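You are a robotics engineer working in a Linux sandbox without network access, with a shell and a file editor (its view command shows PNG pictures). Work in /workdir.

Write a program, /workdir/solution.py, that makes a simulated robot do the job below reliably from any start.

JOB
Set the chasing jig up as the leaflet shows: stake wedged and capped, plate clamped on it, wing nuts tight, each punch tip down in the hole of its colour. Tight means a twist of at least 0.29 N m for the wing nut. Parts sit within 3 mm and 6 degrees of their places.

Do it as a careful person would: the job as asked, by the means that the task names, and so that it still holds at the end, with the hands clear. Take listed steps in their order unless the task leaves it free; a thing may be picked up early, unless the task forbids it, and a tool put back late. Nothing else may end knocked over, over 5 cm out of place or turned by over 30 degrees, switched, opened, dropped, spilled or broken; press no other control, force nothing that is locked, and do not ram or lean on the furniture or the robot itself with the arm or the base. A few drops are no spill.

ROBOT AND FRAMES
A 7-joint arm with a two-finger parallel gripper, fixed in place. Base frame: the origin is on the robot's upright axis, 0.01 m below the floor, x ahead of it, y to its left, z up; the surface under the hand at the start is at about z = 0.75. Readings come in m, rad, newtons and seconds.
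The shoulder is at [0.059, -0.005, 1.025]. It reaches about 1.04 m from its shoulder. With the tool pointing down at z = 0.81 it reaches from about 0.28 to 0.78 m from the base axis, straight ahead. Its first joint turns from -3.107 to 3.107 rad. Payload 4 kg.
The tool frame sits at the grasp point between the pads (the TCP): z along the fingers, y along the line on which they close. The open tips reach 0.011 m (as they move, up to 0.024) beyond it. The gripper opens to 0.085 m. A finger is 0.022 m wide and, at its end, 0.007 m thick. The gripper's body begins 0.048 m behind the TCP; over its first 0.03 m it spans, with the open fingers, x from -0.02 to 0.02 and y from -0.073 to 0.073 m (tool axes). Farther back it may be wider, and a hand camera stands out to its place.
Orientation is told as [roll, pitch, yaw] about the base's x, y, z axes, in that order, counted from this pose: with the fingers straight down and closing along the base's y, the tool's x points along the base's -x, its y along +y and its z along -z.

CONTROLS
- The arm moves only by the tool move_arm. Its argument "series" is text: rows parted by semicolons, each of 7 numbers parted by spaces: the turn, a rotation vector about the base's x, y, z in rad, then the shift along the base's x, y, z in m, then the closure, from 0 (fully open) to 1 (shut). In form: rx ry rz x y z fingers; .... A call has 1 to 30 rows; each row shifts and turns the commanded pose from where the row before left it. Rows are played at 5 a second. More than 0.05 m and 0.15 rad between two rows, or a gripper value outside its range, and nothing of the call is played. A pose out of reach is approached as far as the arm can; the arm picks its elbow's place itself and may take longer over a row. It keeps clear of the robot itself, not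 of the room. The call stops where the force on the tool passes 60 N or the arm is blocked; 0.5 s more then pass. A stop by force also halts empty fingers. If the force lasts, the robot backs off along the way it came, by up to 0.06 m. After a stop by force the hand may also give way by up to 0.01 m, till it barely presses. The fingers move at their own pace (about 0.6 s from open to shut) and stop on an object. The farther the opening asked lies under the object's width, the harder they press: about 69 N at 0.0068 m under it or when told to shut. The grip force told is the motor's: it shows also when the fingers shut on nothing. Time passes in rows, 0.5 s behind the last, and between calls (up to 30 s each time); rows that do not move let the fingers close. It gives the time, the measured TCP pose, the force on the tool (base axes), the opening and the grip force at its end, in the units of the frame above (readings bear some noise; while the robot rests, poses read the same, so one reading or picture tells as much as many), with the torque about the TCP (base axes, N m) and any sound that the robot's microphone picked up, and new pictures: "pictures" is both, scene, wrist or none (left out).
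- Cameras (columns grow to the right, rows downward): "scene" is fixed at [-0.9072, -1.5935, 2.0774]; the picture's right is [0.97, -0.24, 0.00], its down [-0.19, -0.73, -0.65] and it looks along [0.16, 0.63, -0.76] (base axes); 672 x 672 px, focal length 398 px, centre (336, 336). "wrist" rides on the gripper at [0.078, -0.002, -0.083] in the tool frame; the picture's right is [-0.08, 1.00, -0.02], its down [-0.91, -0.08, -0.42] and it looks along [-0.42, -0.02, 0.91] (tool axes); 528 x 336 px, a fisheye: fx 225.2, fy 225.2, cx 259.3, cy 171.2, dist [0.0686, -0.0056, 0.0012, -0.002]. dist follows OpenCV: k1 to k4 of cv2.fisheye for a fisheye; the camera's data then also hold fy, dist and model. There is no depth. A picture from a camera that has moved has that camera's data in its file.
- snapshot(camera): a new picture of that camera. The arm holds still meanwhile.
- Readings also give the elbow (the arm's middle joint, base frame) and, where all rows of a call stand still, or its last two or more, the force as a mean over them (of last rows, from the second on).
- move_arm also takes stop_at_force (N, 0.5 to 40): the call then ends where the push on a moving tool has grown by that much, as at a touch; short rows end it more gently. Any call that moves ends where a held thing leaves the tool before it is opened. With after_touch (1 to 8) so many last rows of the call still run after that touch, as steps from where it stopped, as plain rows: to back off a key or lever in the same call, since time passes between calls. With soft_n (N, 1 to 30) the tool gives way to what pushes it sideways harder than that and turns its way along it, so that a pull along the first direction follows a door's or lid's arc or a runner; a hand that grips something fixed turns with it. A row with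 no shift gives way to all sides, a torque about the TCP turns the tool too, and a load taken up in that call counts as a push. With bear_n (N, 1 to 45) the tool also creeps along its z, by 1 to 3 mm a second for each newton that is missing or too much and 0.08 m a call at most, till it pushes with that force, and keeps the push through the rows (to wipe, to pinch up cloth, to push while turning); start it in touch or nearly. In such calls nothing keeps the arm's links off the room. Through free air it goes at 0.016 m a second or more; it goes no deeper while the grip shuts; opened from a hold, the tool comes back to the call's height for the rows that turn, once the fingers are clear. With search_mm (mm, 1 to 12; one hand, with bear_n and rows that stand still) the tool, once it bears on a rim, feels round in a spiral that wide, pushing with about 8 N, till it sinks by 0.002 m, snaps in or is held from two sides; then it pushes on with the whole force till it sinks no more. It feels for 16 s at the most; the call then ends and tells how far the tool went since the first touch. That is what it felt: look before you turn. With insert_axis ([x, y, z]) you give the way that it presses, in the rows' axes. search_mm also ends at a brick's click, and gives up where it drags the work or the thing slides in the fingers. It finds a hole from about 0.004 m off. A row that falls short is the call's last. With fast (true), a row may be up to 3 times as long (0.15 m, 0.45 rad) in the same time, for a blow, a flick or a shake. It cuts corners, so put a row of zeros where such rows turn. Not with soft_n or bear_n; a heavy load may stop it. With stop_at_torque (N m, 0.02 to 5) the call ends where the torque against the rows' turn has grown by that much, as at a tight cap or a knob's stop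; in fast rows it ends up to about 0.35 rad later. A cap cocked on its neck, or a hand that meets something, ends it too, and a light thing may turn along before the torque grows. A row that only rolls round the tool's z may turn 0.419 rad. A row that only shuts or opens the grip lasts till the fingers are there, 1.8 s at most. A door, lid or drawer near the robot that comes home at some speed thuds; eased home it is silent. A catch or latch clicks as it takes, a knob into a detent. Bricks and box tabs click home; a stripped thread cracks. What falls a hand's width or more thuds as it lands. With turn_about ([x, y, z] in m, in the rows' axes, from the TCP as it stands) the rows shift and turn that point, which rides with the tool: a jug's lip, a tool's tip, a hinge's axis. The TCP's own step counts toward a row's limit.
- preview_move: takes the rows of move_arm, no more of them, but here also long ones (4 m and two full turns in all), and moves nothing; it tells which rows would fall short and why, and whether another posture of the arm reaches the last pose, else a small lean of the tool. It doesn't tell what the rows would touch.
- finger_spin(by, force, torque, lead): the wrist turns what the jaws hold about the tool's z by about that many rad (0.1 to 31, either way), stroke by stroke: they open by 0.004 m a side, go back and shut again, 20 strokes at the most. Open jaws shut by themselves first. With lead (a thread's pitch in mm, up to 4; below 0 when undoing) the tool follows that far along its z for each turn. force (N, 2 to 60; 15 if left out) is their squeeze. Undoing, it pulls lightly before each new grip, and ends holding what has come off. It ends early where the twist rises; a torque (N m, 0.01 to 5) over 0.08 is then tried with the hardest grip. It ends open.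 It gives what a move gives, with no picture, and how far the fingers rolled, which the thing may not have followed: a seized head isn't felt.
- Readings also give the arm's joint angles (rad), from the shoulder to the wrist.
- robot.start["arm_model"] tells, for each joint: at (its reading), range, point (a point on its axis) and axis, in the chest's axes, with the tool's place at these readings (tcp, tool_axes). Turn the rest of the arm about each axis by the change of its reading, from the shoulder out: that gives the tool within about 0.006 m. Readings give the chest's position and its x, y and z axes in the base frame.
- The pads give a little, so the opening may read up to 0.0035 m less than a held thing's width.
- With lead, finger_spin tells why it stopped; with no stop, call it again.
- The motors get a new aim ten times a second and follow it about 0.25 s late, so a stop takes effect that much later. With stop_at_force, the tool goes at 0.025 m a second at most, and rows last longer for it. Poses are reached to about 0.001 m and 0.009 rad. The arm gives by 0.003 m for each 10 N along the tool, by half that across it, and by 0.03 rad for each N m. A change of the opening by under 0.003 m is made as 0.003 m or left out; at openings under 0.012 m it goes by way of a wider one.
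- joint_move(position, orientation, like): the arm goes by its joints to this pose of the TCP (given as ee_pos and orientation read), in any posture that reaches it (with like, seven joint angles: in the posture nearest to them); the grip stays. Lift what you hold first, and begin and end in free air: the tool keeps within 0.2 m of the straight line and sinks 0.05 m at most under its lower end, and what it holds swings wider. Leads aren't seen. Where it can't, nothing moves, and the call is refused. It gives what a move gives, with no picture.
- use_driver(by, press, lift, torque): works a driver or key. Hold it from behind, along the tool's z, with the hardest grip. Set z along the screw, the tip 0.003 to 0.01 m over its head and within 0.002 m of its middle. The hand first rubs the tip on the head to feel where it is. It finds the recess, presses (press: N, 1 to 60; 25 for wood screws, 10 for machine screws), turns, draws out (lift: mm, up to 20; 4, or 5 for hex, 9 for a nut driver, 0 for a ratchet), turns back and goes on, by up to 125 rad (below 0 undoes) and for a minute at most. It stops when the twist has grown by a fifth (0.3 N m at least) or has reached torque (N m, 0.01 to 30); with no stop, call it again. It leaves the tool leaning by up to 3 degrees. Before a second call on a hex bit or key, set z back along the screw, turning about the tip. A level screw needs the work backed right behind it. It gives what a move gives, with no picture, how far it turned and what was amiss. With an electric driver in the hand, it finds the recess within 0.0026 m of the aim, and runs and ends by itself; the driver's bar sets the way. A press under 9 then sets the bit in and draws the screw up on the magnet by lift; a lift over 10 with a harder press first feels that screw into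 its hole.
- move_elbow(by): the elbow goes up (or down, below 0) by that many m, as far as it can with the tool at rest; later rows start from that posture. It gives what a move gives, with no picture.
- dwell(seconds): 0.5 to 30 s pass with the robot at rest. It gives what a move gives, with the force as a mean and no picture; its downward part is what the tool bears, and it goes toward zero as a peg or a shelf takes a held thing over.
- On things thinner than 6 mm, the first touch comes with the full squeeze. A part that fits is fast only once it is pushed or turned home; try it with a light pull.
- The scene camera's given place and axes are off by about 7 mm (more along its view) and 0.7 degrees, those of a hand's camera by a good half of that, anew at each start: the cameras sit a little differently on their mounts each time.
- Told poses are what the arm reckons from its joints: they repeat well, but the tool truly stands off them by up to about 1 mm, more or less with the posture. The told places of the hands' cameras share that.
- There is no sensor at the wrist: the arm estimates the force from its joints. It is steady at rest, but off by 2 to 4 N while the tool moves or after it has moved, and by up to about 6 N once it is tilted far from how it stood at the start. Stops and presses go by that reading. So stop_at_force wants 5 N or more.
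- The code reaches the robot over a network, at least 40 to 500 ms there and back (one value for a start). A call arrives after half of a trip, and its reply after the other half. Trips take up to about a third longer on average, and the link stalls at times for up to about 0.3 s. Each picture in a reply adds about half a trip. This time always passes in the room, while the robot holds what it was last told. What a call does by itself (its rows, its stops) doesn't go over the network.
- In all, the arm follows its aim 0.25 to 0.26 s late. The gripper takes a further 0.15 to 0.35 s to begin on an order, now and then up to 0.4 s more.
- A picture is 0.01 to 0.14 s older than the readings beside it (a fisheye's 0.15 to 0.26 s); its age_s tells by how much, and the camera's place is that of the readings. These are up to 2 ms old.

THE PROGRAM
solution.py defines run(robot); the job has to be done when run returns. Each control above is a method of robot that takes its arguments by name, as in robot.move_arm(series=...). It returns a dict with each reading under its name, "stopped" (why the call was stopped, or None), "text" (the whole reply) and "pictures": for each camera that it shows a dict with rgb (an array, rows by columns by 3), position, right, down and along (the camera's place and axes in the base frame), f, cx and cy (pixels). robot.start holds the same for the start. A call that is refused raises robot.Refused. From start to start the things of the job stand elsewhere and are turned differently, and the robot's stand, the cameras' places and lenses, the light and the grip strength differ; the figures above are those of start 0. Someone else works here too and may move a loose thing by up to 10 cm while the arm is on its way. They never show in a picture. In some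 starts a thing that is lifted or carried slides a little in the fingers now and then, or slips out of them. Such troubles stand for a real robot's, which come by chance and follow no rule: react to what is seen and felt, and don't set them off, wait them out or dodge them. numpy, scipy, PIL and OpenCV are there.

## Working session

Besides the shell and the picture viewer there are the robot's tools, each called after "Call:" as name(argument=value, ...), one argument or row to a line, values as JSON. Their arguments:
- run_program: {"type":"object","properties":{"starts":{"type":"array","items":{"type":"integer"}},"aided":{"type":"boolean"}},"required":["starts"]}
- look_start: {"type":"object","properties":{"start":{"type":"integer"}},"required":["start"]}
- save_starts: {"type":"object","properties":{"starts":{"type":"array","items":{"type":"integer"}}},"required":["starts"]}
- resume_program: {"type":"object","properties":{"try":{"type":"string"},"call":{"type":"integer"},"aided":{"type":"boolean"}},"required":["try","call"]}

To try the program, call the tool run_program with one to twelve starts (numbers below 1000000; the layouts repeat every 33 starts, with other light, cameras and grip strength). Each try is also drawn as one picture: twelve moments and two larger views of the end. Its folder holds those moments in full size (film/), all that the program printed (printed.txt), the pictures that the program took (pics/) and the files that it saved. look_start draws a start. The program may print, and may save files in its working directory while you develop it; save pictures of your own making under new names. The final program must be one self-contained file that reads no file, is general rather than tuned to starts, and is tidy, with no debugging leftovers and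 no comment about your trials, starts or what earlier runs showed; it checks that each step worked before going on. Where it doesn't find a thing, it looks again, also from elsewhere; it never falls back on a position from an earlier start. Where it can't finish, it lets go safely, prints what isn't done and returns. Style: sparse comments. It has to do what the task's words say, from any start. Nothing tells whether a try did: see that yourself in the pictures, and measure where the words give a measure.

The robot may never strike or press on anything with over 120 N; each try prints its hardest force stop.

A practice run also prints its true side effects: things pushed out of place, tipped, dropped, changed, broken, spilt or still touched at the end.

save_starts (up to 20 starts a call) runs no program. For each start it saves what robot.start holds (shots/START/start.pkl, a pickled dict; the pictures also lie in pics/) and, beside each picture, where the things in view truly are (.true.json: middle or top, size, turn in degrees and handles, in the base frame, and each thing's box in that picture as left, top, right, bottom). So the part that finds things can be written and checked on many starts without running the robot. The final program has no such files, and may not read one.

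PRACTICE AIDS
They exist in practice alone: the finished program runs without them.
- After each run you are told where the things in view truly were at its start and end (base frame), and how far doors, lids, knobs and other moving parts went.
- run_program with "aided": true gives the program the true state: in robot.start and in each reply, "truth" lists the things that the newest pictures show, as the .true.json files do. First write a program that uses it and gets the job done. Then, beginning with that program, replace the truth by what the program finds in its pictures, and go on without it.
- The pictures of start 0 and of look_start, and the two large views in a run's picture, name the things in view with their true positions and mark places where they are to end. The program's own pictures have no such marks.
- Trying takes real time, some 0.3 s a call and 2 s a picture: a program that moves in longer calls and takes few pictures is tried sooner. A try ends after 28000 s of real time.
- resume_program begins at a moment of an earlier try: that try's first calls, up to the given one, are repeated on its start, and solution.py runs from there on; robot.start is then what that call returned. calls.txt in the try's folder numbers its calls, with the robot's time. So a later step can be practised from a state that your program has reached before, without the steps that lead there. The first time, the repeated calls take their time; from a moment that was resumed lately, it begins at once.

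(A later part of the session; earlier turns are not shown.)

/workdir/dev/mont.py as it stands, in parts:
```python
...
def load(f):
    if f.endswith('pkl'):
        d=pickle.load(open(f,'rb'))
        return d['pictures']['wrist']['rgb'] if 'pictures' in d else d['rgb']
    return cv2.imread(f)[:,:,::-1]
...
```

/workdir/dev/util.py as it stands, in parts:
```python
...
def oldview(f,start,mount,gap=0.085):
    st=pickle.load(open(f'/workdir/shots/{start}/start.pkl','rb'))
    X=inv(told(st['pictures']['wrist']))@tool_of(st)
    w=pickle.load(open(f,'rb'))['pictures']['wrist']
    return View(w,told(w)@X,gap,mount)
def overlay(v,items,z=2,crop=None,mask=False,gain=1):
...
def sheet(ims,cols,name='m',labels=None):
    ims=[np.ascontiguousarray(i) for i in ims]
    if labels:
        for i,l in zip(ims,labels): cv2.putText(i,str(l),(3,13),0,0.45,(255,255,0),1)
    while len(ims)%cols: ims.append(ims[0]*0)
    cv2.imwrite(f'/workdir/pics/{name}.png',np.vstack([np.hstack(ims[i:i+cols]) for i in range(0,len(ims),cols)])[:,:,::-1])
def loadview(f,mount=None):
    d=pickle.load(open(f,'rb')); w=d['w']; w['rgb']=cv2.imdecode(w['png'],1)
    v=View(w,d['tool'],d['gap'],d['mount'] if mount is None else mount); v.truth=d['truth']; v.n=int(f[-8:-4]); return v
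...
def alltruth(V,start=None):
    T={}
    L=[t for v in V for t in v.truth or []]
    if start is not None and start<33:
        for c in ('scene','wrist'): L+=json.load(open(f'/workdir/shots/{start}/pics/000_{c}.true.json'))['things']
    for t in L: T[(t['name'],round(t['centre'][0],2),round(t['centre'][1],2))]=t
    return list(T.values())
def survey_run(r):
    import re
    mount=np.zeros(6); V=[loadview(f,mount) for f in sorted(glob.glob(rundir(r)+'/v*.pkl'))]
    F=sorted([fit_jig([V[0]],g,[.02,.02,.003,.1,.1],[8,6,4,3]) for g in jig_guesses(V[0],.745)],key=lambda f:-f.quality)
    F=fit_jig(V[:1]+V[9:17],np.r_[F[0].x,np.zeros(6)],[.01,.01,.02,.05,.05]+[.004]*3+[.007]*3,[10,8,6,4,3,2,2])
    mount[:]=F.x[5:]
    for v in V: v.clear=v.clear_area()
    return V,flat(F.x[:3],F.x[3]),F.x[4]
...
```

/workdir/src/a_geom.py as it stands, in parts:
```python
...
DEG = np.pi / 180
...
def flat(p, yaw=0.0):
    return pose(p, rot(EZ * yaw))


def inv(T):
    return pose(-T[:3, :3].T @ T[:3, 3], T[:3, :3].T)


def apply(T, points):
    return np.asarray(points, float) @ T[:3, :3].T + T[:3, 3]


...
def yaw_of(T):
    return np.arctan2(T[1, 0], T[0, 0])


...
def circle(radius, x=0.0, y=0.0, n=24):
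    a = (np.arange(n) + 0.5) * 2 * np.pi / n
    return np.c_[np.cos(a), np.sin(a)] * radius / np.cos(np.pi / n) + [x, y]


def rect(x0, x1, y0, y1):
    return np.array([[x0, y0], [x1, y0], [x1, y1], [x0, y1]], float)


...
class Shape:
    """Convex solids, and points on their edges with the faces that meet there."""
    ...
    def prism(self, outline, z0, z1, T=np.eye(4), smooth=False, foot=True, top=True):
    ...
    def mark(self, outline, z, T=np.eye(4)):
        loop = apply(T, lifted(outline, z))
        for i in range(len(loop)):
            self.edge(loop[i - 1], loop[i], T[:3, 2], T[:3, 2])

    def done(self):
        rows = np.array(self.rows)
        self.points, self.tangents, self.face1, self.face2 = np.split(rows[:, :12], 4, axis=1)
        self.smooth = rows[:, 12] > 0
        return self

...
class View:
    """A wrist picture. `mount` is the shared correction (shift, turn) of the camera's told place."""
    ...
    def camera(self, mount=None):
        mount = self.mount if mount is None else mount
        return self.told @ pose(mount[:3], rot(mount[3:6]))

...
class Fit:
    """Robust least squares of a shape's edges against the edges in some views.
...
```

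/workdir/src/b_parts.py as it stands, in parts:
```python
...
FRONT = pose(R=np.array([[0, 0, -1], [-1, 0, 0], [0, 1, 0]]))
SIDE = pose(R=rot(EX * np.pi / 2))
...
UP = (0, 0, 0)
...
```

Call:
run_program(
  starts=[2,6,7,8,11,16,18,19,21,24,26,27],
  aided=true,
)

```text
start 2: the program ran to its end; ended at 62 s after 34 calls; force stops 0; side effects: none; picture: runs/014_start2/film.png
truly, at the start (base frame, m): round steel stake middle [0.74, 0.511, 0.771], turned -143.0 degrees; pale wedge middle [0.407, 0.618, 0.743], turned -53.0 degrees; leather cap middle [0.621, 0.495, 0.742], turned -31.0 degrees; fish scale plate middle [0.386, 0.42, 0.742], turned -163.0 degrees; clamp dog middle [0.328, 0.124, 0.738], turned -61.0 degrees; clamp dog middle [0.72, -0.015, 0.738], turned 45.0 degrees; clamp dog middle [0.412, -0.055, 0.738], turned -162.0 degrees; red banded punch middle [0.556, -0.128, 0.786], turned 15.0 degrees; yellow banded punch middle [0.602, -0.199, 0.786], turned -48.0 degrees; green banded punch middle [0.579, -0.163, 0.786], turned -105.0 degrees; blue banded punch middle [0.533, -0.092, 0.786], turned -106.0 degrees; wing nut middle [0.576, -0.303, 0.741], turned -147.0 degrees; wing nut middle [0.501, -0.223, 0.741], turned 107.0 degrees; wing nut middle [0.756, -0.129, 0.741], turned -105.0 degrees
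truly, at the end (base frame, m): round steel stake middle [0.74, 0.511, 0.771], turned -143.0 degrees; pale wedge middle [0.407, 0.618, 0.743], turned -53.0 degrees; leather cap middle [0.621, 0.495, 0.742], turned -31.0 degrees; fish scale plate middle [0.386, 0.42, 0.742], turned -163.0 degrees; clamp dog middle [0.328, 0.124, 0.738], turned -61.0 degrees; clamp dog middle [0.72, -0.015, 0.738], turned 45.0 degrees; clamp dog middle [0.412, -0.055, 0.738], turned -162.0 degrees; red banded punch middle [0.556, -0.128, 0.786], turned 15.0 degrees; yellow banded punch middle [0.602, -0.199, 0.786], turned -48.0 degrees; green banded punch middle [0.579, -0.163, 0.786], turned -105.0 degrees; blue banded punch middle [0.533, -0.092, 0.786], turned -106.0 degrees; wing nut middle [0.576, -0.303, 0.741], turned -147.0 degrees; wing nut middle [0.501, -0.223, 0.741], turned 107.0 degrees; wing nut middle [0.756, -0.129, 0.741], turned -105.0 degrees; punch stand middle [0.567, -0.146, 0.758], turned -57.0 degrees; stake keeper middle [0.621, 0.361, 0.753], turned -38.0 degrees

start 6: the program ran to its end; ended at 69 s after 34 calls; force stops 0; side effects: none; picture: runs/014_start6/film.png
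truly, at the start (base frame, m): round steel stake middle [0.58, 0.653, 0.774], turned -74.0 degrees; pale wedge middle [0.252, 0.717, 0.747], turned 116.0 degrees; leather cap middle [0.655, 0.295, 0.746], turned 89.0 degrees; fish scale plate middle [0.337, 0.498, 0.746], turned 169.0 degrees; clamp dog middle [0.524, 0.048, 0.742], turned 55.0 degrees; clamp dog middle [0.426, 0.006, 0.742], turned -93.0 degrees; clamp dog middle [0.631, -0.127, 0.742], turned 88.0 degrees; red banded punch middle [0.685, 0.01, 0.79], turned -101.0 degrees; yellow banded punch middle [0.69, 0.052, 0.79], turned -55.0 degrees; green banded punch middle [0.695, 0.094, 0.79], turned 66.0 degrees; blue banded punch middle [0.7, 0.135, 0.79], turned 91.0 degrees; wing nut middle [0.302, 0.187, 0.745], turned -73.0 degrees; wing nut middle [0.511, -0.173, 0.745], turned 62.0 degrees
truly, at the end (base frame, m): round steel stake middle [0.58, 0.653, 0.774], turned -74.0 degrees; pale wedge middle [0.252, 0.717, 0.747], turned 116.0 degrees; leather cap middle [0.655, 0.295, 0.746], turned 89.0 degrees; fish scale plate middle [0.337, 0.498, 0.746], turned 169.0 degrees; clamp dog middle [0.524, 0.048, 0.742], turned 55.0 degrees; clamp dog middle [0.426, 0.006, 0.742], turned -93.0 degrees; clamp dog middle [0.631, -0.127, 0.742], turned 88.0 degrees; red banded punch middle [0.685, 0.01, 0.79], turned -101.0 degrees; yellow banded punch middle [0.69, 0.052, 0.79], turned -55.0 degrees; green banded punch middle [0.695, 0.094, 0.79], turned 66.0 degrees; blue banded punch middle [0.7, 0.135, 0.79], turned 91.0 degrees; wing nut middle [0.302, 0.187, 0.745], turned -73.0 degrees; wing nut middle [0.511, -0.173, 0.745], turned 62.0 degrees; punch stand middle [0.693, 0.073, 0.762],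 turned -97.0 degrees; stake keeper middle [0.597, 0.51, 0.756], turned -71.0 degrees; leaflet middle [0.816, 0.387, 0.869], turned -77.0 degrees

start 7: the program ran to its end; ended at 67 s after 34 calls; force stops 0; side effects: none; picture: runs/014_start7/film.png
truly, at the start (base frame, m): round steel stake middle [0.347, 0.692, 0.774], turned -51.0 degrees; pale wedge middle [0.054, 0.598, 0.745], turned 134.0 degrees; leather cap middle [0.146, 0.696, 0.744], turned -23.0 degrees; fish scale plate middle [0.196, 0.46, 0.744], turned -21.0 degrees; clamp dog middle [0.225, 0.251, 0.739], turned 96.0 degrees; clamp dog middle [0.5, 0.058, 0.739], turned 14.0 degrees; clamp dog middle [0.546, -0.19, 0.739], turned -116.0 degrees; red banded punch middle [0.663, 0.033, 0.792], turned -158.0 degrees; yellow banded punch middle [0.691, -0.004, 0.792], turned 76.0 degrees; wing nut middle [0.388, -0.001, 0.742], turned 148.0 degrees; wing nut middle [0.338, 0.094, 0.742], turned 141.0 degrees; stake keeper middle [0.313, 0.582, 0.755], turned -52.0 degrees
truly, at the end (base frame, m): round steel stake middle [0.347, 0.692, 0.774], turned -51.0 degrees; pale wedge middle [0.054, 0.598, 0.745], turned 134.0 degrees; leather cap middle [0.146, 0.696, 0.744], turned -23.0 degrees; fish scale plate middle [0.196, 0.46, 0.744], turned -21.0 degrees; clamp dog middle [0.225, 0.251, 0.739], turned 96.0 degrees; clamp dog middle [0.5, 0.058, 0.739], turned 14.0 degrees; clamp dog middle [0.546, -0.19, 0.739], turned -116.0 degrees; red banded punch middle [0.663, 0.033, 0.792], turned -158.0 degrees; yellow banded punch middle [0.691, -0.004, 0.792], turned 76.0 degrees; green banded punch middle [0.608, 0.107, 0.792], turned 170.0 degrees; blue banded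 punch middle [0.635, 0.07, 0.792], turned 178.0 degrees; wing nut middle [0.388, -0.001, 0.742], turned 148.0 degrees; wing nut middle [0.338, 0.094, 0.742], turned 141.0 degrees; leaflet middle [0.627, 0.46, 0.868], turned -45.0 degrees; stake keeper middle [0.313, 0.582, 0.755], turned -52.0 degrees; punch stand middle [0.649, 0.051, 0.761], turned -53.0 degrees

start 8: the program ran to its end; ended at 57 s after 34 calls; force stops 0; side effects: none; picture: runs/014_start8/film.png
truly, at the start (base frame, m): round steel stake middle [0.283, 0.226, 0.772], turned -94.0 degrees; pale wedge middle [0.509, 0.592, 0.744], turned -3.0 degrees; leather cap middle [0.583, 0.648, 0.743], turned 75.0 degrees; fish scale plate middle [0.344, 0.503, 0.743], turned 35.0 degrees; clamp dog middle [0.556, -0.326, 0.738], turned -169.0 degrees; clamp dog middle [0.666, -0.019, 0.738], turned -145.0 degrees; clamp dog middle [0.331, -0.012, 0.738], turned 78.0 degrees; red banded punch middle [0.476, -0.171, 0.789], turned 156.0 degrees; yellow banded punch middle [0.48, -0.127, 0.789], turned -130.0 degrees; green banded punch middle [0.483, -0.083, 0.789], turned 173.0 degrees; blue banded punch middle [0.472, -0.216, 0.789], turned -48.0 degrees; wing nut middle [0.575, -0.133, 0.741], turned 96.0 degrees; wing nut middle [0.455, -0.3, 0.741], turned 170.0 degrees; wing nut middle [0.589, -0.189, 0.741], turned -21.0 degrees; stake keeper middle [0.578, 0.436, 0.754], turned -72.0 degrees
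truly, at the end (base frame, m): round steel stake middle [0.283, 0.226, 0.772], turned -94.0 degrees; pale wedge middle [0.509, 0.592, 0.744], turned -3.0 degrees; leather cap middle [0.583, 0.648, 0.743], turned 75.0 degrees; fish scale plate middle [0.344, 0.503, 0.743], turned 35.0 degrees; clamp dog middle [0.556, -0.326, 0.738], turned -169.0 degrees; clamp dog middle [0.666, -0.019, 0.738], turned -145.0 degrees; clamp dog middle [0.331, -0.012, 0.738], turned 78.0 degrees; red banded punch middle [0.476, -0.171, 0.789], turned 156.0 degrees; yellow banded punch middle [0.48, -0.127, 0.789], turned -130.0 degrees; green banded punch middle [0.483, -0.083, 0.789], turned 173.0 degrees; blue banded punch middle [0.472, -0.216, 0.789], turned -48.0 degrees; wing nut middle [0.455, -0.3, 0.741], turned 170.0 degrees; leaflet middle [0.763, 0.276, 0.869], turned -89.0 degrees; punch stand middle [0.478, -0.149, 0.76], turned -95.0 degrees; stake keeper middle [0.578, 0.436, 0.754], turned -72.0 degrees

start 11: the program ran to its end; ended at 54 s after 32 calls; force stops 0; side effects: none; picture: runs/014_start11/film.png
truly, at the start (base frame, m): round steel stake middle [0.424, 0.573, 0.784], turned 105.0 degrees; pale wedge middle [0.28, 0.529, 0.756], turned -61.0 degrees; leather cap middle [0.174, 0.572, 0.754], turned 23.0 degrees; fish scale plate middle [0.281, 0.399, 0.755], turned -49.0 degrees; clamp dog middle [0.469, -0.127, 0.75], turned 68.0 degrees; clamp dog middle [0.374, -0.088, 0.75], turned 9.0 degrees; clamp dog middle [0.328, -0.271, 0.75], turned -63.0 degrees; red banded punch middle [0.598, -0.149, 0.801], turned -173.0 degrees; yellow banded punch middle [0.608, -0.193, 0.801], turned -83.0 degrees; green banded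 punch middle [0.619, -0.236, 0.801], turned -144.0 degrees; blue banded punch middle [0.587, -0.105, 0.801], turned -74.0 degrees; wing nut middle [0.271, -0.044, 0.753], turned 97.0 degrees; wing nut middle [0.442, -0.273, 0.753], turned -112.0 degrees; stake keeper middle [0.484, 0.409, 0.766], turned -28.0 degrees
truly, at the end (base frame, m): round steel stake middle [0.424, 0.573, 0.784], turned 105.0 degrees; pale wedge middle [0.28, 0.529, 0.756], turned -61.0 degrees; fish scale plate middle [0.281, 0.399, 0.755], turned -49.0 degrees; clamp dog middle [0.469, -0.127, 0.75], turned 68.0 degrees; clamp dog middle [0.374, -0.088, 0.75], turned 9.0 degrees; clamp dog middle [0.328, -0.271, 0.75], turned -63.0 degrees; red banded punch middle [0.598, -0.149, 0.801], turned -173.0 degrees; yellow banded punch middle [0.608, -0.193, 0.801], turned -83.0 degrees; green banded punch middle [0.619, -0.236, 0.801], turned -144.0 degrees; blue banded punch middle [0.587, -0.105, 0.801], turned -74.0 degrees; wing nut middle [0.271, -0.044, 0.753], turned 97.0 degrees; wing nut middle [0.442, -0.273, 0.753], turned -112.0 degrees; stake keeper middle [0.484, 0.409, 0.766], turned -28.0 degrees; punch stand middle [0.603, -0.171, 0.772], turned -76.0 degrees; leaflet middle [0.74, 0.349, 0.888], turned -77.0 degrees

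start 16: the program ran to its end; ended at 65 s after 34 calls; force stops 0; side effects: none; picture: runs/014_start16/film.png
truly, at the start (base frame, m): round steel stake middle [0.062, 0.733, 0.788], turned -62.0 degrees; pale wedge middle [0.399, 0.723, 0.758], turned -140.0 degrees; leather cap middle [0.276, 0.728, 0.757], turned 174.0 degrees; fish scale plate middle [0.164, 0.541, 0.757], turned -51.0 degrees; clamp dog middle [0.456, 0.107, 0.753], turned 80.0 degrees; clamp dog middle [0.303, 0.184, 0.753], turned 102.0 degrees; clamp dog middle [0.267, 0.276, 0.753], turned 133.0 degrees; red banded punch middle [0.622, -0.022, 0.806], turned 4.0 degrees; yellow banded punch middle [0.564, 0.105, 0.806], turned -122.0 degrees; green banded punch middle [0.584, 0.063, 0.806], turned -118.0 degrees; blue banded punch middle [0.603, 0.02, 0.806], turned 31.0 degrees; wing nut middle [0.754, 0.034, 0.756], turned -136.0 degrees; wing nut middle [0.349, 0.148, 0.756], turned 163.0 degrees; wing nut middle [0.525, 0.175, 0.756], turned -179.0 degrees
truly, at the end (base frame, m): round steel stake middle [0.062, 0.733, 0.788], turned -62.0 degrees; pale wedge middle [0.399, 0.723, 0.758], turned -140.0 degrees; leather cap middle [0.276, 0.728, 0.757], turned 174.0 degrees; fish scale plate middle [0.164, 0.541, 0.757], turned -51.0 degrees; clamp dog middle [0.456, 0.107, 0.753], turned 80.0 degrees; clamp dog middle [0.303, 0.184, 0.753], turned 102.0 degrees; clamp dog middle [0.267, 0.276, 0.753], turned 133.0 degrees; red banded punch middle [0.622, -0.022, 0.806], turned 4.0 degrees; yellow banded punch middle [0.564, 0.105, 0.806], turned -122.0 degrees; green banded punch middle [0.584, 0.063, 0.806], turned -118.0 degrees; blue banded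 punch middle [0.603, 0.02, 0.806], turned 31.0 degrees; wing nut middle [0.349, 0.148, 0.756], turned 163.0 degrees; stake keeper middle [0.354, 0.615, 0.769], turned -36.0 degrees; leaflet middle [0.71, 0.54, 0.872], turned -51.0 degrees; punch stand middle [0.593, 0.042, 0.775], turned -66.0 degrees

start 18: the program ran to its end; ended at 58 s after 34 calls; force stops 0; side effects: none; picture: runs/014_start18/film.png
truly, at the start (base frame, m): round steel stake middle [0.754, 0.067, 0.784], turned -111.0 degrees; pale wedge middle [0.801, 0.401, 0.754], turned -26.0 degrees; leather cap middle [0.549, 0.467, 0.752], turned 82.0 degrees; fish scale plate middle [0.533, 0.267, 0.753], turned -129.0 degrees; clamp dog middle [0.468, -0.227, 0.748], turned 111.0 degrees; clamp dog middle [0.621, -0.477, 0.748], turned -41.0 degrees; clamp dog middle [0.561, -0.495, 0.748], turned 41.0 degrees; red banded punch middle [0.685, -0.312, 0.802], turned 91.0 degrees; yellow banded punch middle [0.617, -0.378, 0.802], turned 13.0 degrees; green banded punch middle [0.718, -0.279, 0.802], turned -72.0 degrees; blue banded punch middle [0.651, -0.345, 0.802], turned -114.0 degrees; wing nut middle [0.378, -0.44, 0.751], turned -38.0 degrees; wing nut middle [0.408, -0.038, 0.751], turned 10.0 degrees; wing nut middle [0.513, -0.419, 0.751], turned -165.0 degrees
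truly, at the end (base frame, m):

start 19: the program ran to its end; ended at 72 s after 34 calls; force stops 0; side effects: none; picture: runs/014_start19/film.png
truly, at the start (base frame, m): round steel stake middle [0.674, 0.299, 0.789], turned 32.0 degrees; pale wedge middle [0.353, 0.658, 0.76], turned -40.0 degrees; leather cap middle [0.237, 0.702, 0.759], turned 24.0 degrees; fish scale plate middle [0.392, 0.469, 0.759], turned -36.0 degrees; clamp dog middle [0.724, -0.058, 0.755], turned -163.0 degrees; clamp dog middle [0.679, 0.033, 0.755], turned -71.0 degrees; clamp dog middle [0.469, -0.032, 0.755], turned -25.0 degrees; red banded punch middle [0.61, -0.162, 0.806], turned -128.0 degrees; yellow banded punch middle [0.587, -0.075, 0.806], turned 128.0 degrees; green banded punch middle [0.575, -0.031, 0.806], turned 41.0 degrees; blue banded punch middle [0.598, -0.118, 0.806], turned -157.0 degrees; wing nut middle [0.372, 0.064, 0.758], turned 100.0 degrees; wing nut middle [0.511, -0.232, 0.758], turned 12.0 degrees; wing nut middle [0.741, -0.209, 0.758], turned -146.0 degrees
truly, at the end (base frame, m): round steel stake middle [0.674, 0.299, 0.789], turned 32.0 degrees; leather cap middle [0.237, 0.702, 0.759], turned 24.0 degrees; fish scale plate middle [0.392, 0.469, 0.759], turned -36.0 degrees; clamp dog middle [0.724, -0.058, 0.755], turned -163.0 degrees; clamp dog middle [0.679, 0.033, 0.755], turned -71.0 degrees; clamp dog middle [0.469, -0.032, 0.755], turned -25.0 degrees; red banded punch middle [0.61, -0.162, 0.806], turned -128.0 degrees; blue banded punch middle [0.598, -0.118, 0.806], turned -157.0 degrees; wing nut middle [0.372, 0.064, 0.758], turned 100.0 degrees; wing nut middle [0.511, -0.232, 0.758],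 turned 12.0 degrees; punch stand middle [0.592, -0.096, 0.776], turned -75.0 degrees; stake keeper middle [0.596, 0.484, 0.77], turned -31.0 degrees; leaflet middle [0.859, 0.307, 0.879], turned -76.0 degrees

start 21: the program ran to its end; ended at 66 s after 32 calls; force stops 0; side effects: none; picture: runs/014_start21/film.png
truly, at the start (base frame, m): round steel stake middle [0.501, 0.601, 0.786], turned 58.0 degrees; pale wedge middle [0.523, 0.698, 0.756], turned 104.0 degrees; leather cap middle [0.318, 0.663, 0.755], turned 33.0 degrees; fish scale plate middle [0.349, 0.482, 0.755], turned 19.0 degrees; clamp dog middle [0.549, -0.131, 0.751], turned 12.0 degrees; clamp dog middle [0.759, -0.219, 0.751], turned -145.0 degrees; clamp dog middle [0.544, -0.216, 0.751], turned 164.0 degrees; red banded punch middle [0.669, -0.109, 0.804], turned 29.0 degrees; yellow banded punch middle [0.631, -0.024, 0.804], turned -74.0 degrees; green banded punch middle [0.612, 0.019, 0.804], turned 128.0 degrees; blue banded punch middle [0.65, -0.066, 0.804], turned 71.0 degrees; wing nut middle [0.469, -0.004, 0.754], turned 134.0 degrees; wing nut middle [0.348, 0.182, 0.754], turned 160.0 degrees; wing nut middle [0.744, 0.047, 0.754], turned -20.0 degrees
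truly, at the end (base frame, m): round steel stake middle [0.501, 0.601, 0.786], turned 58.0 degrees; pale wedge middle [0.523, 0.698, 0.756], turned 104.0 degrees; fish scale plate middle [0.349, 0.482, 0.755], turned 19.0 degrees; clamp dog middle [0.549, -0.131, 0.751], turned 12.0 degrees; clamp dog middle [0.759, -0.219, 0.751], turned -145.0 degrees; clamp dog middle [0.544, -0.216, 0.751], turned 164.0 degrees; red banded punch middle [0.669, -0.109, 0.804], turned 29.0 degrees; green banded punch middle [0.612, 0.019, 0.804], turned 128.0 degrees; blue banded punch middle [0.65, -0.066, 0.804], turned 71.0 degrees; wing nut middle [0.469, -0.004, 0.754], turned 134.0 degrees; wing nut middle [0.348, 0.182, 0.754], turned 160.0 degrees; wing nut middle [0.744, 0.047, 0.754], turned -20.0 degrees; leaflet middle [0.784, 0.357, 0.884], turned -82.0 degrees; punch stand middle [0.64, -0.045, 0.773], turned -66.0 degrees; stake keeper middle [0.579, 0.515, 0.767], turned -84.0 degrees

start 24: the program ran to its end; ended at 59 s after 34 calls; force stops 0; side effects: none; picture: runs/014_start24/film.png
truly, at the start (base frame, m): round steel stake middle [0.171, 0.775, 0.773], turned -56.0 degrees; pale wedge middle [0.429, 0.675, 0.743], turned -152.0 degrees; leather cap middle [0.251, 0.663, 0.741], turned -166.0 degrees; fish scale plate middle [0.149, 0.552, 0.742], turned 165.0 degrees; clamp dog middle [0.511, 0.185, 0.737], turned -169.0 degrees; clamp dog middle [0.562, 0.144, 0.737], turned 50.0 degrees; clamp dog middle [0.481, 0.024, 0.737], turned 151.0 degrees; red banded punch middle [0.653, 0.286, 0.79], turned -87.0 degrees; yellow banded punch middle [0.714, 0.16, 0.79], turned 132.0 degrees; green banded punch middle [0.673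, 0.244, 0.79], turned -148.0 degrees; blue banded punch middle [0.693, 0.202, 0.79], turned -138.0 degrees; wing nut middle [0.323, 0.197, 0.74], turned 65.0 degrees; wing nut middle [0.565, -0.125, 0.74], turned -11.0 degrees
truly, at the end (base frame, m): round steel stake middle [0.171, 0.775, 0.773], turned -56.0 degrees; pale wedge middle [0.429, 0.675, 0.743], turned -152.0 degrees; leather cap middle [0.251, 0.663, 0.741], turned -166.0 degrees; fish scale plate middle [0.149, 0.552, 0.742], turned 165.0 degrees; clamp dog middle [0.511, 0.185, 0.737], turned -169.0 degrees; clamp dog middle [0.562, 0.144, 0.737], turned 50.0 degrees; clamp dog middle [0.481, 0.024, 0.737], turned 151.0 degrees; red banded punch middle [0.653, 0.286, 0.79], turned -87.0 degrees; yellow banded punch middle [0.714, 0.16, 0.79], turned 132.0 degrees; green banded punch middle [0.673, 0.244, 0.79], turned -148.0 degrees; blue banded punch middle [0.693, 0.202, 0.79], turned -138.0 degrees; wing nut middle [0.323, 0.197, 0.74], turned 65.0 degrees; wing nut middle [0.624, -0.046, 0.74], turned -32.0 degrees; wing nut middle [0.565, -0.125, 0.74], turned -11.0 degrees; stake keeper middle [0.35, 0.593, 0.753], turned -66.0 degrees; punch stand middle [0.683, 0.223, 0.76], turned -64.0 degrees

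start 26: the program ran to its end; ended at 75 s after 34 calls; force stops 0; side effects: none; picture: runs/014_start26/film.png
truly, at the start (base frame, m): round steel stake middle [0.759, 0.313, 0.779], turned 81.0 degrees; pale wedge middle [0.688, 0.408, 0.752], turned -93.0 degrees; leather cap middle [0.576, 0.49, 0.751], turned 172.0 degrees; fish scale plate middle [0.528, 0.269, 0.751], turned 18.0 degrees; clamp dog middle [0.364, 0.017, 0.747], turned 10.0 degrees; clamp dog middle [0.721, -0.171, 0.747], turned -151.0 degrees; clamp dog middle [0.333, -0.182, 0.747], turned 115.0 degrees; red banded punch middle [0.514, -0.374, 0.795], turned 51.0 degrees; yellow banded punch middle [0.52, -0.333, 0.795], turned 8.0 degrees; green banded punch middle [0.527, -0.291, 0.795], turned 153.0 degrees; blue banded punch middle [0.534, -0.25, 0.795], turned -5.0 degrees; wing nut middle [0.3, -0.371, 0.75], turned -105.0 degrees; wing nut middle [0.517, -0.177, 0.75], turned -128.0 degrees; wing nut middle [0.643, -0.478, 0.75], turned 68.0 degrees
truly, at the end (base frame, m): round steel stake middle [0.759, 0.313, 0.779], turned 81.0 degrees; pale wedge middle [0.688, 0.408, 0.752], turned -93.0 degrees; leather cap middle [0.576, 0.49, 0.751], turned 172.0 degrees; fish scale plate middle [0.528, 0.269, 0.751], turned 18.0 degrees; clamp dog middle [0.364, 0.017, 0.747], turned 10.0 degrees; clamp dog middle [0.721, -0.171, 0.747], turned -151.0 degrees; clamp dog middle [0.333, -0.182, 0.747], turned 115.0 degrees; wing nut middle [0.3, -0.371, 0.75], turned -105.0 degrees; wing nut middle [0.517, -0.177, 0.75], turned -128.0 degrees; wing nut middle [0.643, -0.478, 0.75], turned 68.0 degrees; stake keeper middle [0.736, 0.185, 0.761], turned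 -55.0 degrees; punch stand middle [0.524, -0.312, 0.767], turned -99.0 degrees; leaflet middle [0.887, -0.107, 0.87], turned -103.0 degrees

start 27: the program ran to its end; ended at 60 s after 34 calls; force stops 0; side effects: none; picture: runs/014_start27/film.png
truly, at the start (base frame, m): round steel stake middle [0.451, 0.66, 0.78], turned 10.0 degrees; pale wedge middle [0.196, 0.697, 0.753], turned 14.0 degrees; leather cap middle [0.332, 0.758, 0.752], turned -62.0 degrees; fish scale plate middle [0.266, 0.488, 0.752], turned -150.0 degrees; clamp dog middle [0.424, 0.132, 0.748], turned 7.0 degrees; clamp dog middle [0.64, -0.029, 0.748], turned -105.0 degrees; clamp dog middle [0.654, 0.357, 0.748], turned -172.0 degrees; red banded punch middle [0.693, 0.079, 0.795], turned -4.0 degrees; yellow banded punch middle [0.654, 0.153, 0.795], turned -14.0 degrees; green banded punch middle [0.713, 0.042, 0.795], turned 161.0 degrees; blue banded punch middle [0.674, 0.116, 0.795], turned -53.0 degrees; wing nut middle [0.301, 0.313, 0.751], turned -97.0 degrees
truly, at the end (base frame, m): round steel stake middle [0.451, 0.66, 0.78], turned 10.0 degrees; leather cap middle [0.332, 0.758, 0.752], turned -62.0 degrees; fish scale plate middle [0.266, 0.488, 0.752], turned -150.0 degrees; clamp dog middle [0.424, 0.132, 0.748], turned 7.0 degrees; clamp dog middle [0.64, -0.029, 0.748], turned -105.0 degrees; clamp dog middle [0.654, 0.357, 0.748], turned -172.0 degrees; red banded punch middle [0.693, 0.079, 0.795], turned -4.0 degrees; yellow banded punch middle [0.654, 0.153, 0.795], turned -14.0 degrees; green banded punch middle [0.713, 0.042, 0.795], turned 161.0 degrees; blue banded punch middle [0.674, 0.116, 0.795], turned -53.0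 degrees; wing nut middle [0.533, 0.072, 0.751], turned -8.0 degrees; wing nut middle [0.301, 0.313, 0.751], turned -97.0 degrees; wing nut middle [0.8, 0.082, 0.751], turned -37.0 degrees; stake keeper middle [0.374, 0.624, 0.762], turned 8.0 degrees; punch stand middle [0.684, 0.098, 0.768], turned -62.0 degrees; leaflet middle [0.699, 0.649, 0.878], turned -54.0 degrees
```

```bash
cd /workdir; grep -h -e FAIL -e infeas runs/014*/log.txt | cut -c1-200; for d in runs/014*; do tail -n1 $d/log.txt | cut -c1-118; done
```

```text
[24] infeasible [0.3288 0.1145 0.9855] (inf, None)
[4] infeasible [0.6045 0.6006 0.9719] (inf, None)
[32] [ 0.4012  0.1624  0.7452  0.2225  1.0566 -0.0012  0.003   0.0007  0.0025  0.0011  0.0006] 0.8991077556623198 [0.0
[34] [ 0.4012  0.3673  0.7464  0.5697  1.0902  0.001  -0.0037 -0.0013 -0.008   0.0001 -0.0059] 0.8904578519469405 [0.0
[34] [ 0.5798  0.0213  0.7427 -0.1396  1.0998  0.0019 -0.0022  0.0061  0.0039  0.0042  0.0007] 0.8855799373040752 [0.0
[34] [ 0.4799  0.2285  0.7497  0.1814  1.0563 -0.0002  0.0003  0.007  -0.0019 -0.0039 -0.0058] 0.867720465890183 [0.05
[34] [ 0.4944  0.1609  0.7345  0.1353  0.9856 -0.0016 -0.0004 -0.0036  0.002  -0.0077 -0.0017] 0.8837926382732704 [0.0
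[32] [ 0.495   0.2569  0.7454  0.2365  1.0906  0.0004  0.0039  0.0041  0.0022 -0.0073  0.0013] 0.8714285714285714 [0.0
[34] [ 0.3812  0.3803  0.7312  0.5614  1.0966 -0.0009  0.0024 -0.0032  0.0051 -0.0034  0.0019] 0.8994322789943228 [0.0
[34] [ 0.5269  0.0359  0.7424 -0.245   0.9832  0.0027  0.0031  0.0104 -0.0025 -0.0002 -0.003 ] 0.8776231040930812 [0.0
[34] [ 0.4365  0.348   0.7429  0.6415  0.9752 -0.0043  0.0021 -0.0078  0.0022  0.001   0.0067] 0.8812237552489502 [0.0
[34] [ 0.4655  0.2631  0.7367  0.1986  0.9824 -0.0009 -0.0043  0.0003  0.0088 -0.0048  0.009 ] 0.9068168798930686 [0.0
[34] [ 0.3663  0.2987  0.7341  0.6189  1.0776 -0.0004  0.0029 -0.0068 -0.0018 -0.0031  0.0003] 0.8991986503584986 [0.0
[34] [ 0.439   0.1867  0.7338  0.0554  1.0388  0.0019  0.0001  0.0107  0.0011 -0.0035  0.0052] 0.8803897180762852 [0.0
```

```bash
cd /workdir && cat >> dev/util.py <<'EOF'
SURVEYS=['13_0','13_13']+['14_%d'%s for s in (2,6,7,8,11,16,18,19,21,24,26,27)]
EOF
cat > dev/fitjig3.py <<'EOF'
exec(open('/workdir/dev/util.py').read())
G=dict(bx0=-97.2,bx1=135.3,by0=-184.8,by1=130.7,bz=22.9,blk=38.9,kz=82.7,sock=11.9,slotw=6.3,slot0=43.8,slot1=60.4,p0=82.1,p1=118.4,pw=12.3,pz=131.2,pc=2.7,pcz=4.8,stud=95.3,studr=3.3,studz=154.4,pin=110.5,pinr=1.3,
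  rx0=-69.6,rx1=102.8,ry=-158.5,rw=17.1,rz=71.9,h0=-50.7,hd=44.73,ring=14.1,hole=7)
def build(g):
    g=type('g',(),g); s=Shape(6.1)
    s.prism(rect(g.bx0,g.bx1,g.by0,g.by1),0,g.bz)
    s.prism(rect(-g.blk,g.blk,-g.blk,g.blk),g.bz,g.kz)
    s.mark(rect(-g.sock,g.sock,-g.sock,g.sock),g.kz)
    for a in (0,np.pi): s.mark(rect(-g.slotw,g.slotw,g.slot0,g.slot1),g.blk,flat((0,0,0),a)@FRONT)
    for k in range(3):
        T=flat((0,0,0),k*2*np.pi/3)
        s.prism(np.array([(g.p0,g.bz),(g.p1,g.bz),(g.p1,g.pz),(g.p0+g.pc,g.pz),(g.p0,g.pz-g.pcz)]),-g.pw,g.pw,T@SIDE)
        s.prism(circle(g.studr,g.stud,n=12),g.pz,g.studz,T,smooth=True,foot=False)
        s.prism(circle(g.pinr,g.pin,n=12),g.pz,g.pz+10,T,smooth=True,foot=False,top=False)
    s.prism(rect(g.rx0,g.rx1,g.ry-g.rw,g.ry+g.rw),g.bz,g.rz)
    for k in range(4):
        s.mark(circle(g.ring,g.h0+k*g.hd,g.ry,16),g.rz); s.mark(circle(g.hole,g.h0+k*g.hd,g.ry,12),g.rz)
    return s.done()
exec(open('/workdir/dev/param.py').read())
cb=linear_shape(build,G)
def project(self, points, mount=None):
        m=self.mount if mount is None else mount
        q = apply(inv(self.camera(mount)), points)
        r = np.hypot(q[..., 0], q[..., 1]) + 1e-12
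        angle = np.minimum(np.arctan2(r, q[..., 2]), 1.5)
        e=m[6:] if len(m)>6 else np.zeros(3)
        return q[..., :2] * (angle * (np.polyval(self.lens, angle ** 2)) / r)[..., None] * self.focal*(1+e[0]) + self.centre+e[1:3]
View.project=project
R=[]
for r in SURVEYS:
    V,J,s=survey_run(r); m=V[0].mount
    TT=alltruth(V,int(r[3:])); sz=lambda n:[t for t in TT if n in t['name']][0]
    z=sz('dog')['foot_top_z'][0]; st=(sz('stand')['size'][0]/.179+sz('wedge')['size'][1]/.121+sz('banded')['size'][2]/.095+sz('steel')['size'][2]/.075)/4
    F=Fit(V,lambda x,v:(cb(x[13:]),flat(x[:3],x[3]),st,x[4:13]),np.r_[J[:2,3],z,yaw_of(J),m,0,0,0,np.zeros(len(G))],[.01,.01,.00001,.05]+[.004]*3+[.007]*3+[.01,2,2]+[2]*len(G),[6,5,4,3,2,2,2])
    print(r,'s %.3f st %.3f dz %.1f'%(s,st,(J[2,3]-z)*1000),F.x[10:13],np.median(abs(F.left)).round(2),'plate',(np.array(sz('plate')['size'])/st*1000).round(1),'cap',(np.array(sz('cap')['size'])/st*1000).round(1))
    R.append(F.x[13:]+list(G.values()))
R=np.array(R); print({k:(round(float(a),1),round(float(b),1)) for k,a,b in zip(G,R.mean(0),R.std(0))})
EOF
cat > dev/param.py <<'EOF'
import copy
def linear_shape(build,G):
    base=build(G); D=[]
    for k in G:
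        for e in (1e-3,-1e-3):
            b=build({**G,k:G[k]+e})
            if len(b.points)==len(base.points): D.append((b.points-base.points)/e); break
        else: raise Exception(k)
    D=np.array(D)
    def f(x):
        s=copy.copy(base); s.points=base.points+np.tensordot(x,D,1); s.visible=base.visible; return s
    return f
EOF
time python3 dev/fitjig3.py
```

```text
13_0 s 0.991 st 0.989 dz 0.0 [-0.001  -0.6161 -0.0189] 0.23 plate [159.7 155.7  18.2] cap [56.6 56.6 17.2]
13_13 s 1.100 st 1.102 dz 0.1 [ 0.0002 -0.7292  0.0131] 0.19 plate [158.9 155.2  18.2] cap [56.3 56.3 17.2]
14_2 s 0.986 st 0.989 dz 1.5 [ 0.0015 -0.5858  0.059 ] 0.24 plate [159.7 155.7  18.2] cap [56.6 56.6 17.2]
14_6 s 0.982 st 0.978 dz -0.3 [ 0.0008 -0.9745  0.2719] 0.2 plate [159.5 155.4  18.4] cap [57.2 57.2 17.4]
14_7 s 1.078 st 1.081 dz 0.1 [ 0.0001 -0.4089  0.0281] 0.2 plate [159.1 155.4  18.5] cap [56.4 56.4 17.6]
14_8 s 1.039 st 1.041 dz 0.8 [ 0.0005 -0.4865 -0.058 ] 0.24 plate [159.5 155.7  18.3] cap [56.7 56.7 17.3]
14_11 s 1.057 st 1.058 dz 0.2 [ 0.0002 -0.7662  0.2626] 0.22 plate [158.9 155.1  18. ] cap [56.7 56.7 17. ]
14_16 s 1.090 st 1.094 dz -0.6 [ 0.0004 -0.2729  0.6546] 0.25 plate [159.  155.4  18.3] cap [56.7 56.7 17.4]
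14_18 s 1.100 st 1.105 dz -0.3 [-0.0005 -0.472  -0.2156] 0.22 plate [159.3 154.8  18.1] cap [57.  57.  17.2]
14_19 s 1.056 st 1.054 dz -0.3 [ 0.0008 -1.1944  0.2816] 0.28 plate [159.5 155.7  18. ] cap [57.  57.  17.1]
14_21 s 1.091 st 1.094 dz 0.4 [ 0.0007 -0.9608  0.1631] 0.27 plate [159.  155.4  18.3] cap [56.7 56.7 17.4]
14_24 s 1.097 st 1.096 dz -0.8 [-0.0008 -0.2535 -0.1961] 0.21 plate [159.7 155.2  18.3] cap [56.6 56.6 17.3]
14_26 s 0.983 st 0.988 dz 0.4 [ 0.0002  0.0563 -0.0686] 0.25 plate [158.9 154.9  18.2] cap [56.7 56.7 17.2]
14_27 s 0.975 st 0.978 dz -0.1 [-0.0007 -0.8953 -0.435 ] 0.24 plate [159.5 155.4  18.4] cap [56.2 56.2 17.4]
{'bx0': (-96.7, 0.3), 'bx1': (134.8, 0.2), 'by0': (-184.1, 0.4), 'by1': (130.1, 0.3), 'bz': (23.1, 0.4), 'blk': (38.9, 0.1), 'kz': (82.4, 0.5), 'sock': (10.0, 0.1), 'slotw': (6.2, 0.2), 'slot0': (44.0, 0.2), 'slot1': (60.4, 0.2), 'p0': (82.2, 0.2), 'p1': (118.1, 0.2), 'pw': (12.3, 0.0), 'pz': (131.1, 0.5), 'pc': (2.4, 0.1), 'pcz': (5.2, 0.2), 'stud': (95.3, 0.2), 'studr': (3.1, 0.1), 'studz': (154.5, 0.6), 'pin': (110.6, 0.3), 'pinr': (1.8, 0.4), 'rx0': (-69.4, 0.2), 'rx1': (102.7, 0.2), 'ry': (-158.3, 0.3), 'rw': (17.2, 0.1), 'rz': (71.9, 0.4), 'h0': (-50.6, 0.1), 'hd': (44.7, 0.1), 'ring': (14.2, 0.1), 'hole': (6.8, 0.1)}
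real	0m24.372s
user	0m34.472s
sys	0m0.297s
```

```bash
cd /workdir && cat > dev/fitparts.py <<'EOF'
exec(open('/workdir/dev/util.py').read()); exec(open('/workdir/dev/param.py').read())
x=pickle.load(open('dev/j4.pkl','rb')); mount=x[5:11].copy()
def VV(*n): return [oldview(f'runs/004_start4/snap_{k}.pkl',4,mount) if isinstance(k,str) else loadview('runs/011_start4/v%04d.pkl'%k,mount) for k in n]
def stake(g):
    g=type('g',(),g); s=Shape(1.51)
    s.prism(circle(g.r,n=36),g.z0,g.z1,smooth=True); s.prism(rect(-g.a,g.a,-g.b,g.b),0,g.z0,top=False)
    for yaw in (0,np.pi): s.mark(rect(-g.w,g.w,g.s0,g.s1),g.a,flat(UP,yaw)@FRONT)
    return s.done()
def wedge(g):
    g=type('g',(),g); s=Shape(1.51)
    s.prism(np.array([(-g.l,0),(g.l,0),(g.l,g.h1),(-g.l,g.h0)]),-g.w,g.w,SIDE); return s.done()
def dog(g):
    g=type('g',(),g); s=Shape(1.51); half=[(g.x0,g.w0),(g.x1,g.w),(g.x2,g.w)]
    s.prism(np.array([(x,-y) for x,y in half]+half[::-1]),0,g.h); s.mark(circle(g.r,n=14),g.h); s.mark(circle(g.r2,g.x3,n=10),g.h); return s.done()
def cap(g):
    g=type('g',(),g); s=Shape(2.1); s.prism(circle(g.r,n=48),0,g.h,smooth=True); return s.done()
def plate(g):
    g=type('g',(),g); s=Shape(3.1); s.prism(circle(1,n=64)*[g.a,g.b],g.h-1.5,g.h,smooth=True); return s.done()
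ims=[]
for b,G,V,p,yaw,h in ((stake,dict(r=24.15,z0=53,z1=70,a=11,b=11,w=6.2,s0=10,s1=28.5),VV('stake0','stake1','stake2'),(.642,.143),130,50),
  (wedge,dict(l=60.5,h0=20,h1=10.5,w=5.75),VV('wedge0','wedge1','wedge2','cap0'),(.564,.533),201,100),
  (dog,dict(x0=-26.3,x1=-16.5,x2=23.3,x3=15.2,w0=4.5,w=10.65,h=10,r=4.5,r2=3),VV('dog0','dog2','dog1'),(.4436,-.4176),107,50),
  (plate,dict(a=79.5,b=77.5,h=18),VV('plate0','plate1','plate2'),(.392,.344),-87,100),
  (cap,dict(r=28.3,h=17.3),VV('cap0','cap1',22),(.713,.476),0,0)):
    cb=linear_shape(b,G)
    F=Fit(V,lambda x,v:(cb(x[4:]),flat(x[:3],x[3]),1,mount),[*p,.741,yaw*DEG]+[0]*len(G),[.003,.003,.001,.05]+[2]*len(G),[5,4,3,2,2,2])
    print(b.__name__,F.x[:3],round(F.x[3]/DEG,1),round(F.quality,2),{k:round(float(a+G[k]),1) for k,a in zip(G,F.x[4:])})
    T=flat(F.x[:3],F.x[3]); sh=cb(F.x[4:])
    if h: ims+=[overlay(v,[(sh,T,1)] if 1 else [],200/h,(apply(T,sh.points.mean(0)),h),gain=1.6) for v in V[:3]]
sheet(ims,4)
EOF
python3 dev/fitparts.py
```

```text
stake [0.6426 0.1419 0.7411] 129.1 0.71 {'r': 23.9, 'z0': 50.7, 'z1': 73.1, 'a': 10.2, 'b': 11.6, 'w': 6.6, 's0': 10.8, 's1': 29.2}
wedge [0.5639 0.5332 0.7411] 201.4 0.81 {'l': 60.5, 'h0': 19.0, 'h1': 9.6, 'w': 5.8}
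dog [ 0.4427 -0.4185  0.7417] 107.2 0.8 {'x0': -25.5, 'x1': -15.3, 'x2': 22.8, 'x3': 15.3, 'w0': 4.6, 'w': 10.5, 'h': 9.4, 'r': 4.2, 'r2': 2.6}
plate [0.3929 0.3445 0.7411] -87.6 0.76 {'a': 79.3, 'b': 79.2, 'h': 18.5}
cap [0.713  0.4766 0.7407] -0.4 0.58 {'r': 28.2, 'h': 16.0}
```

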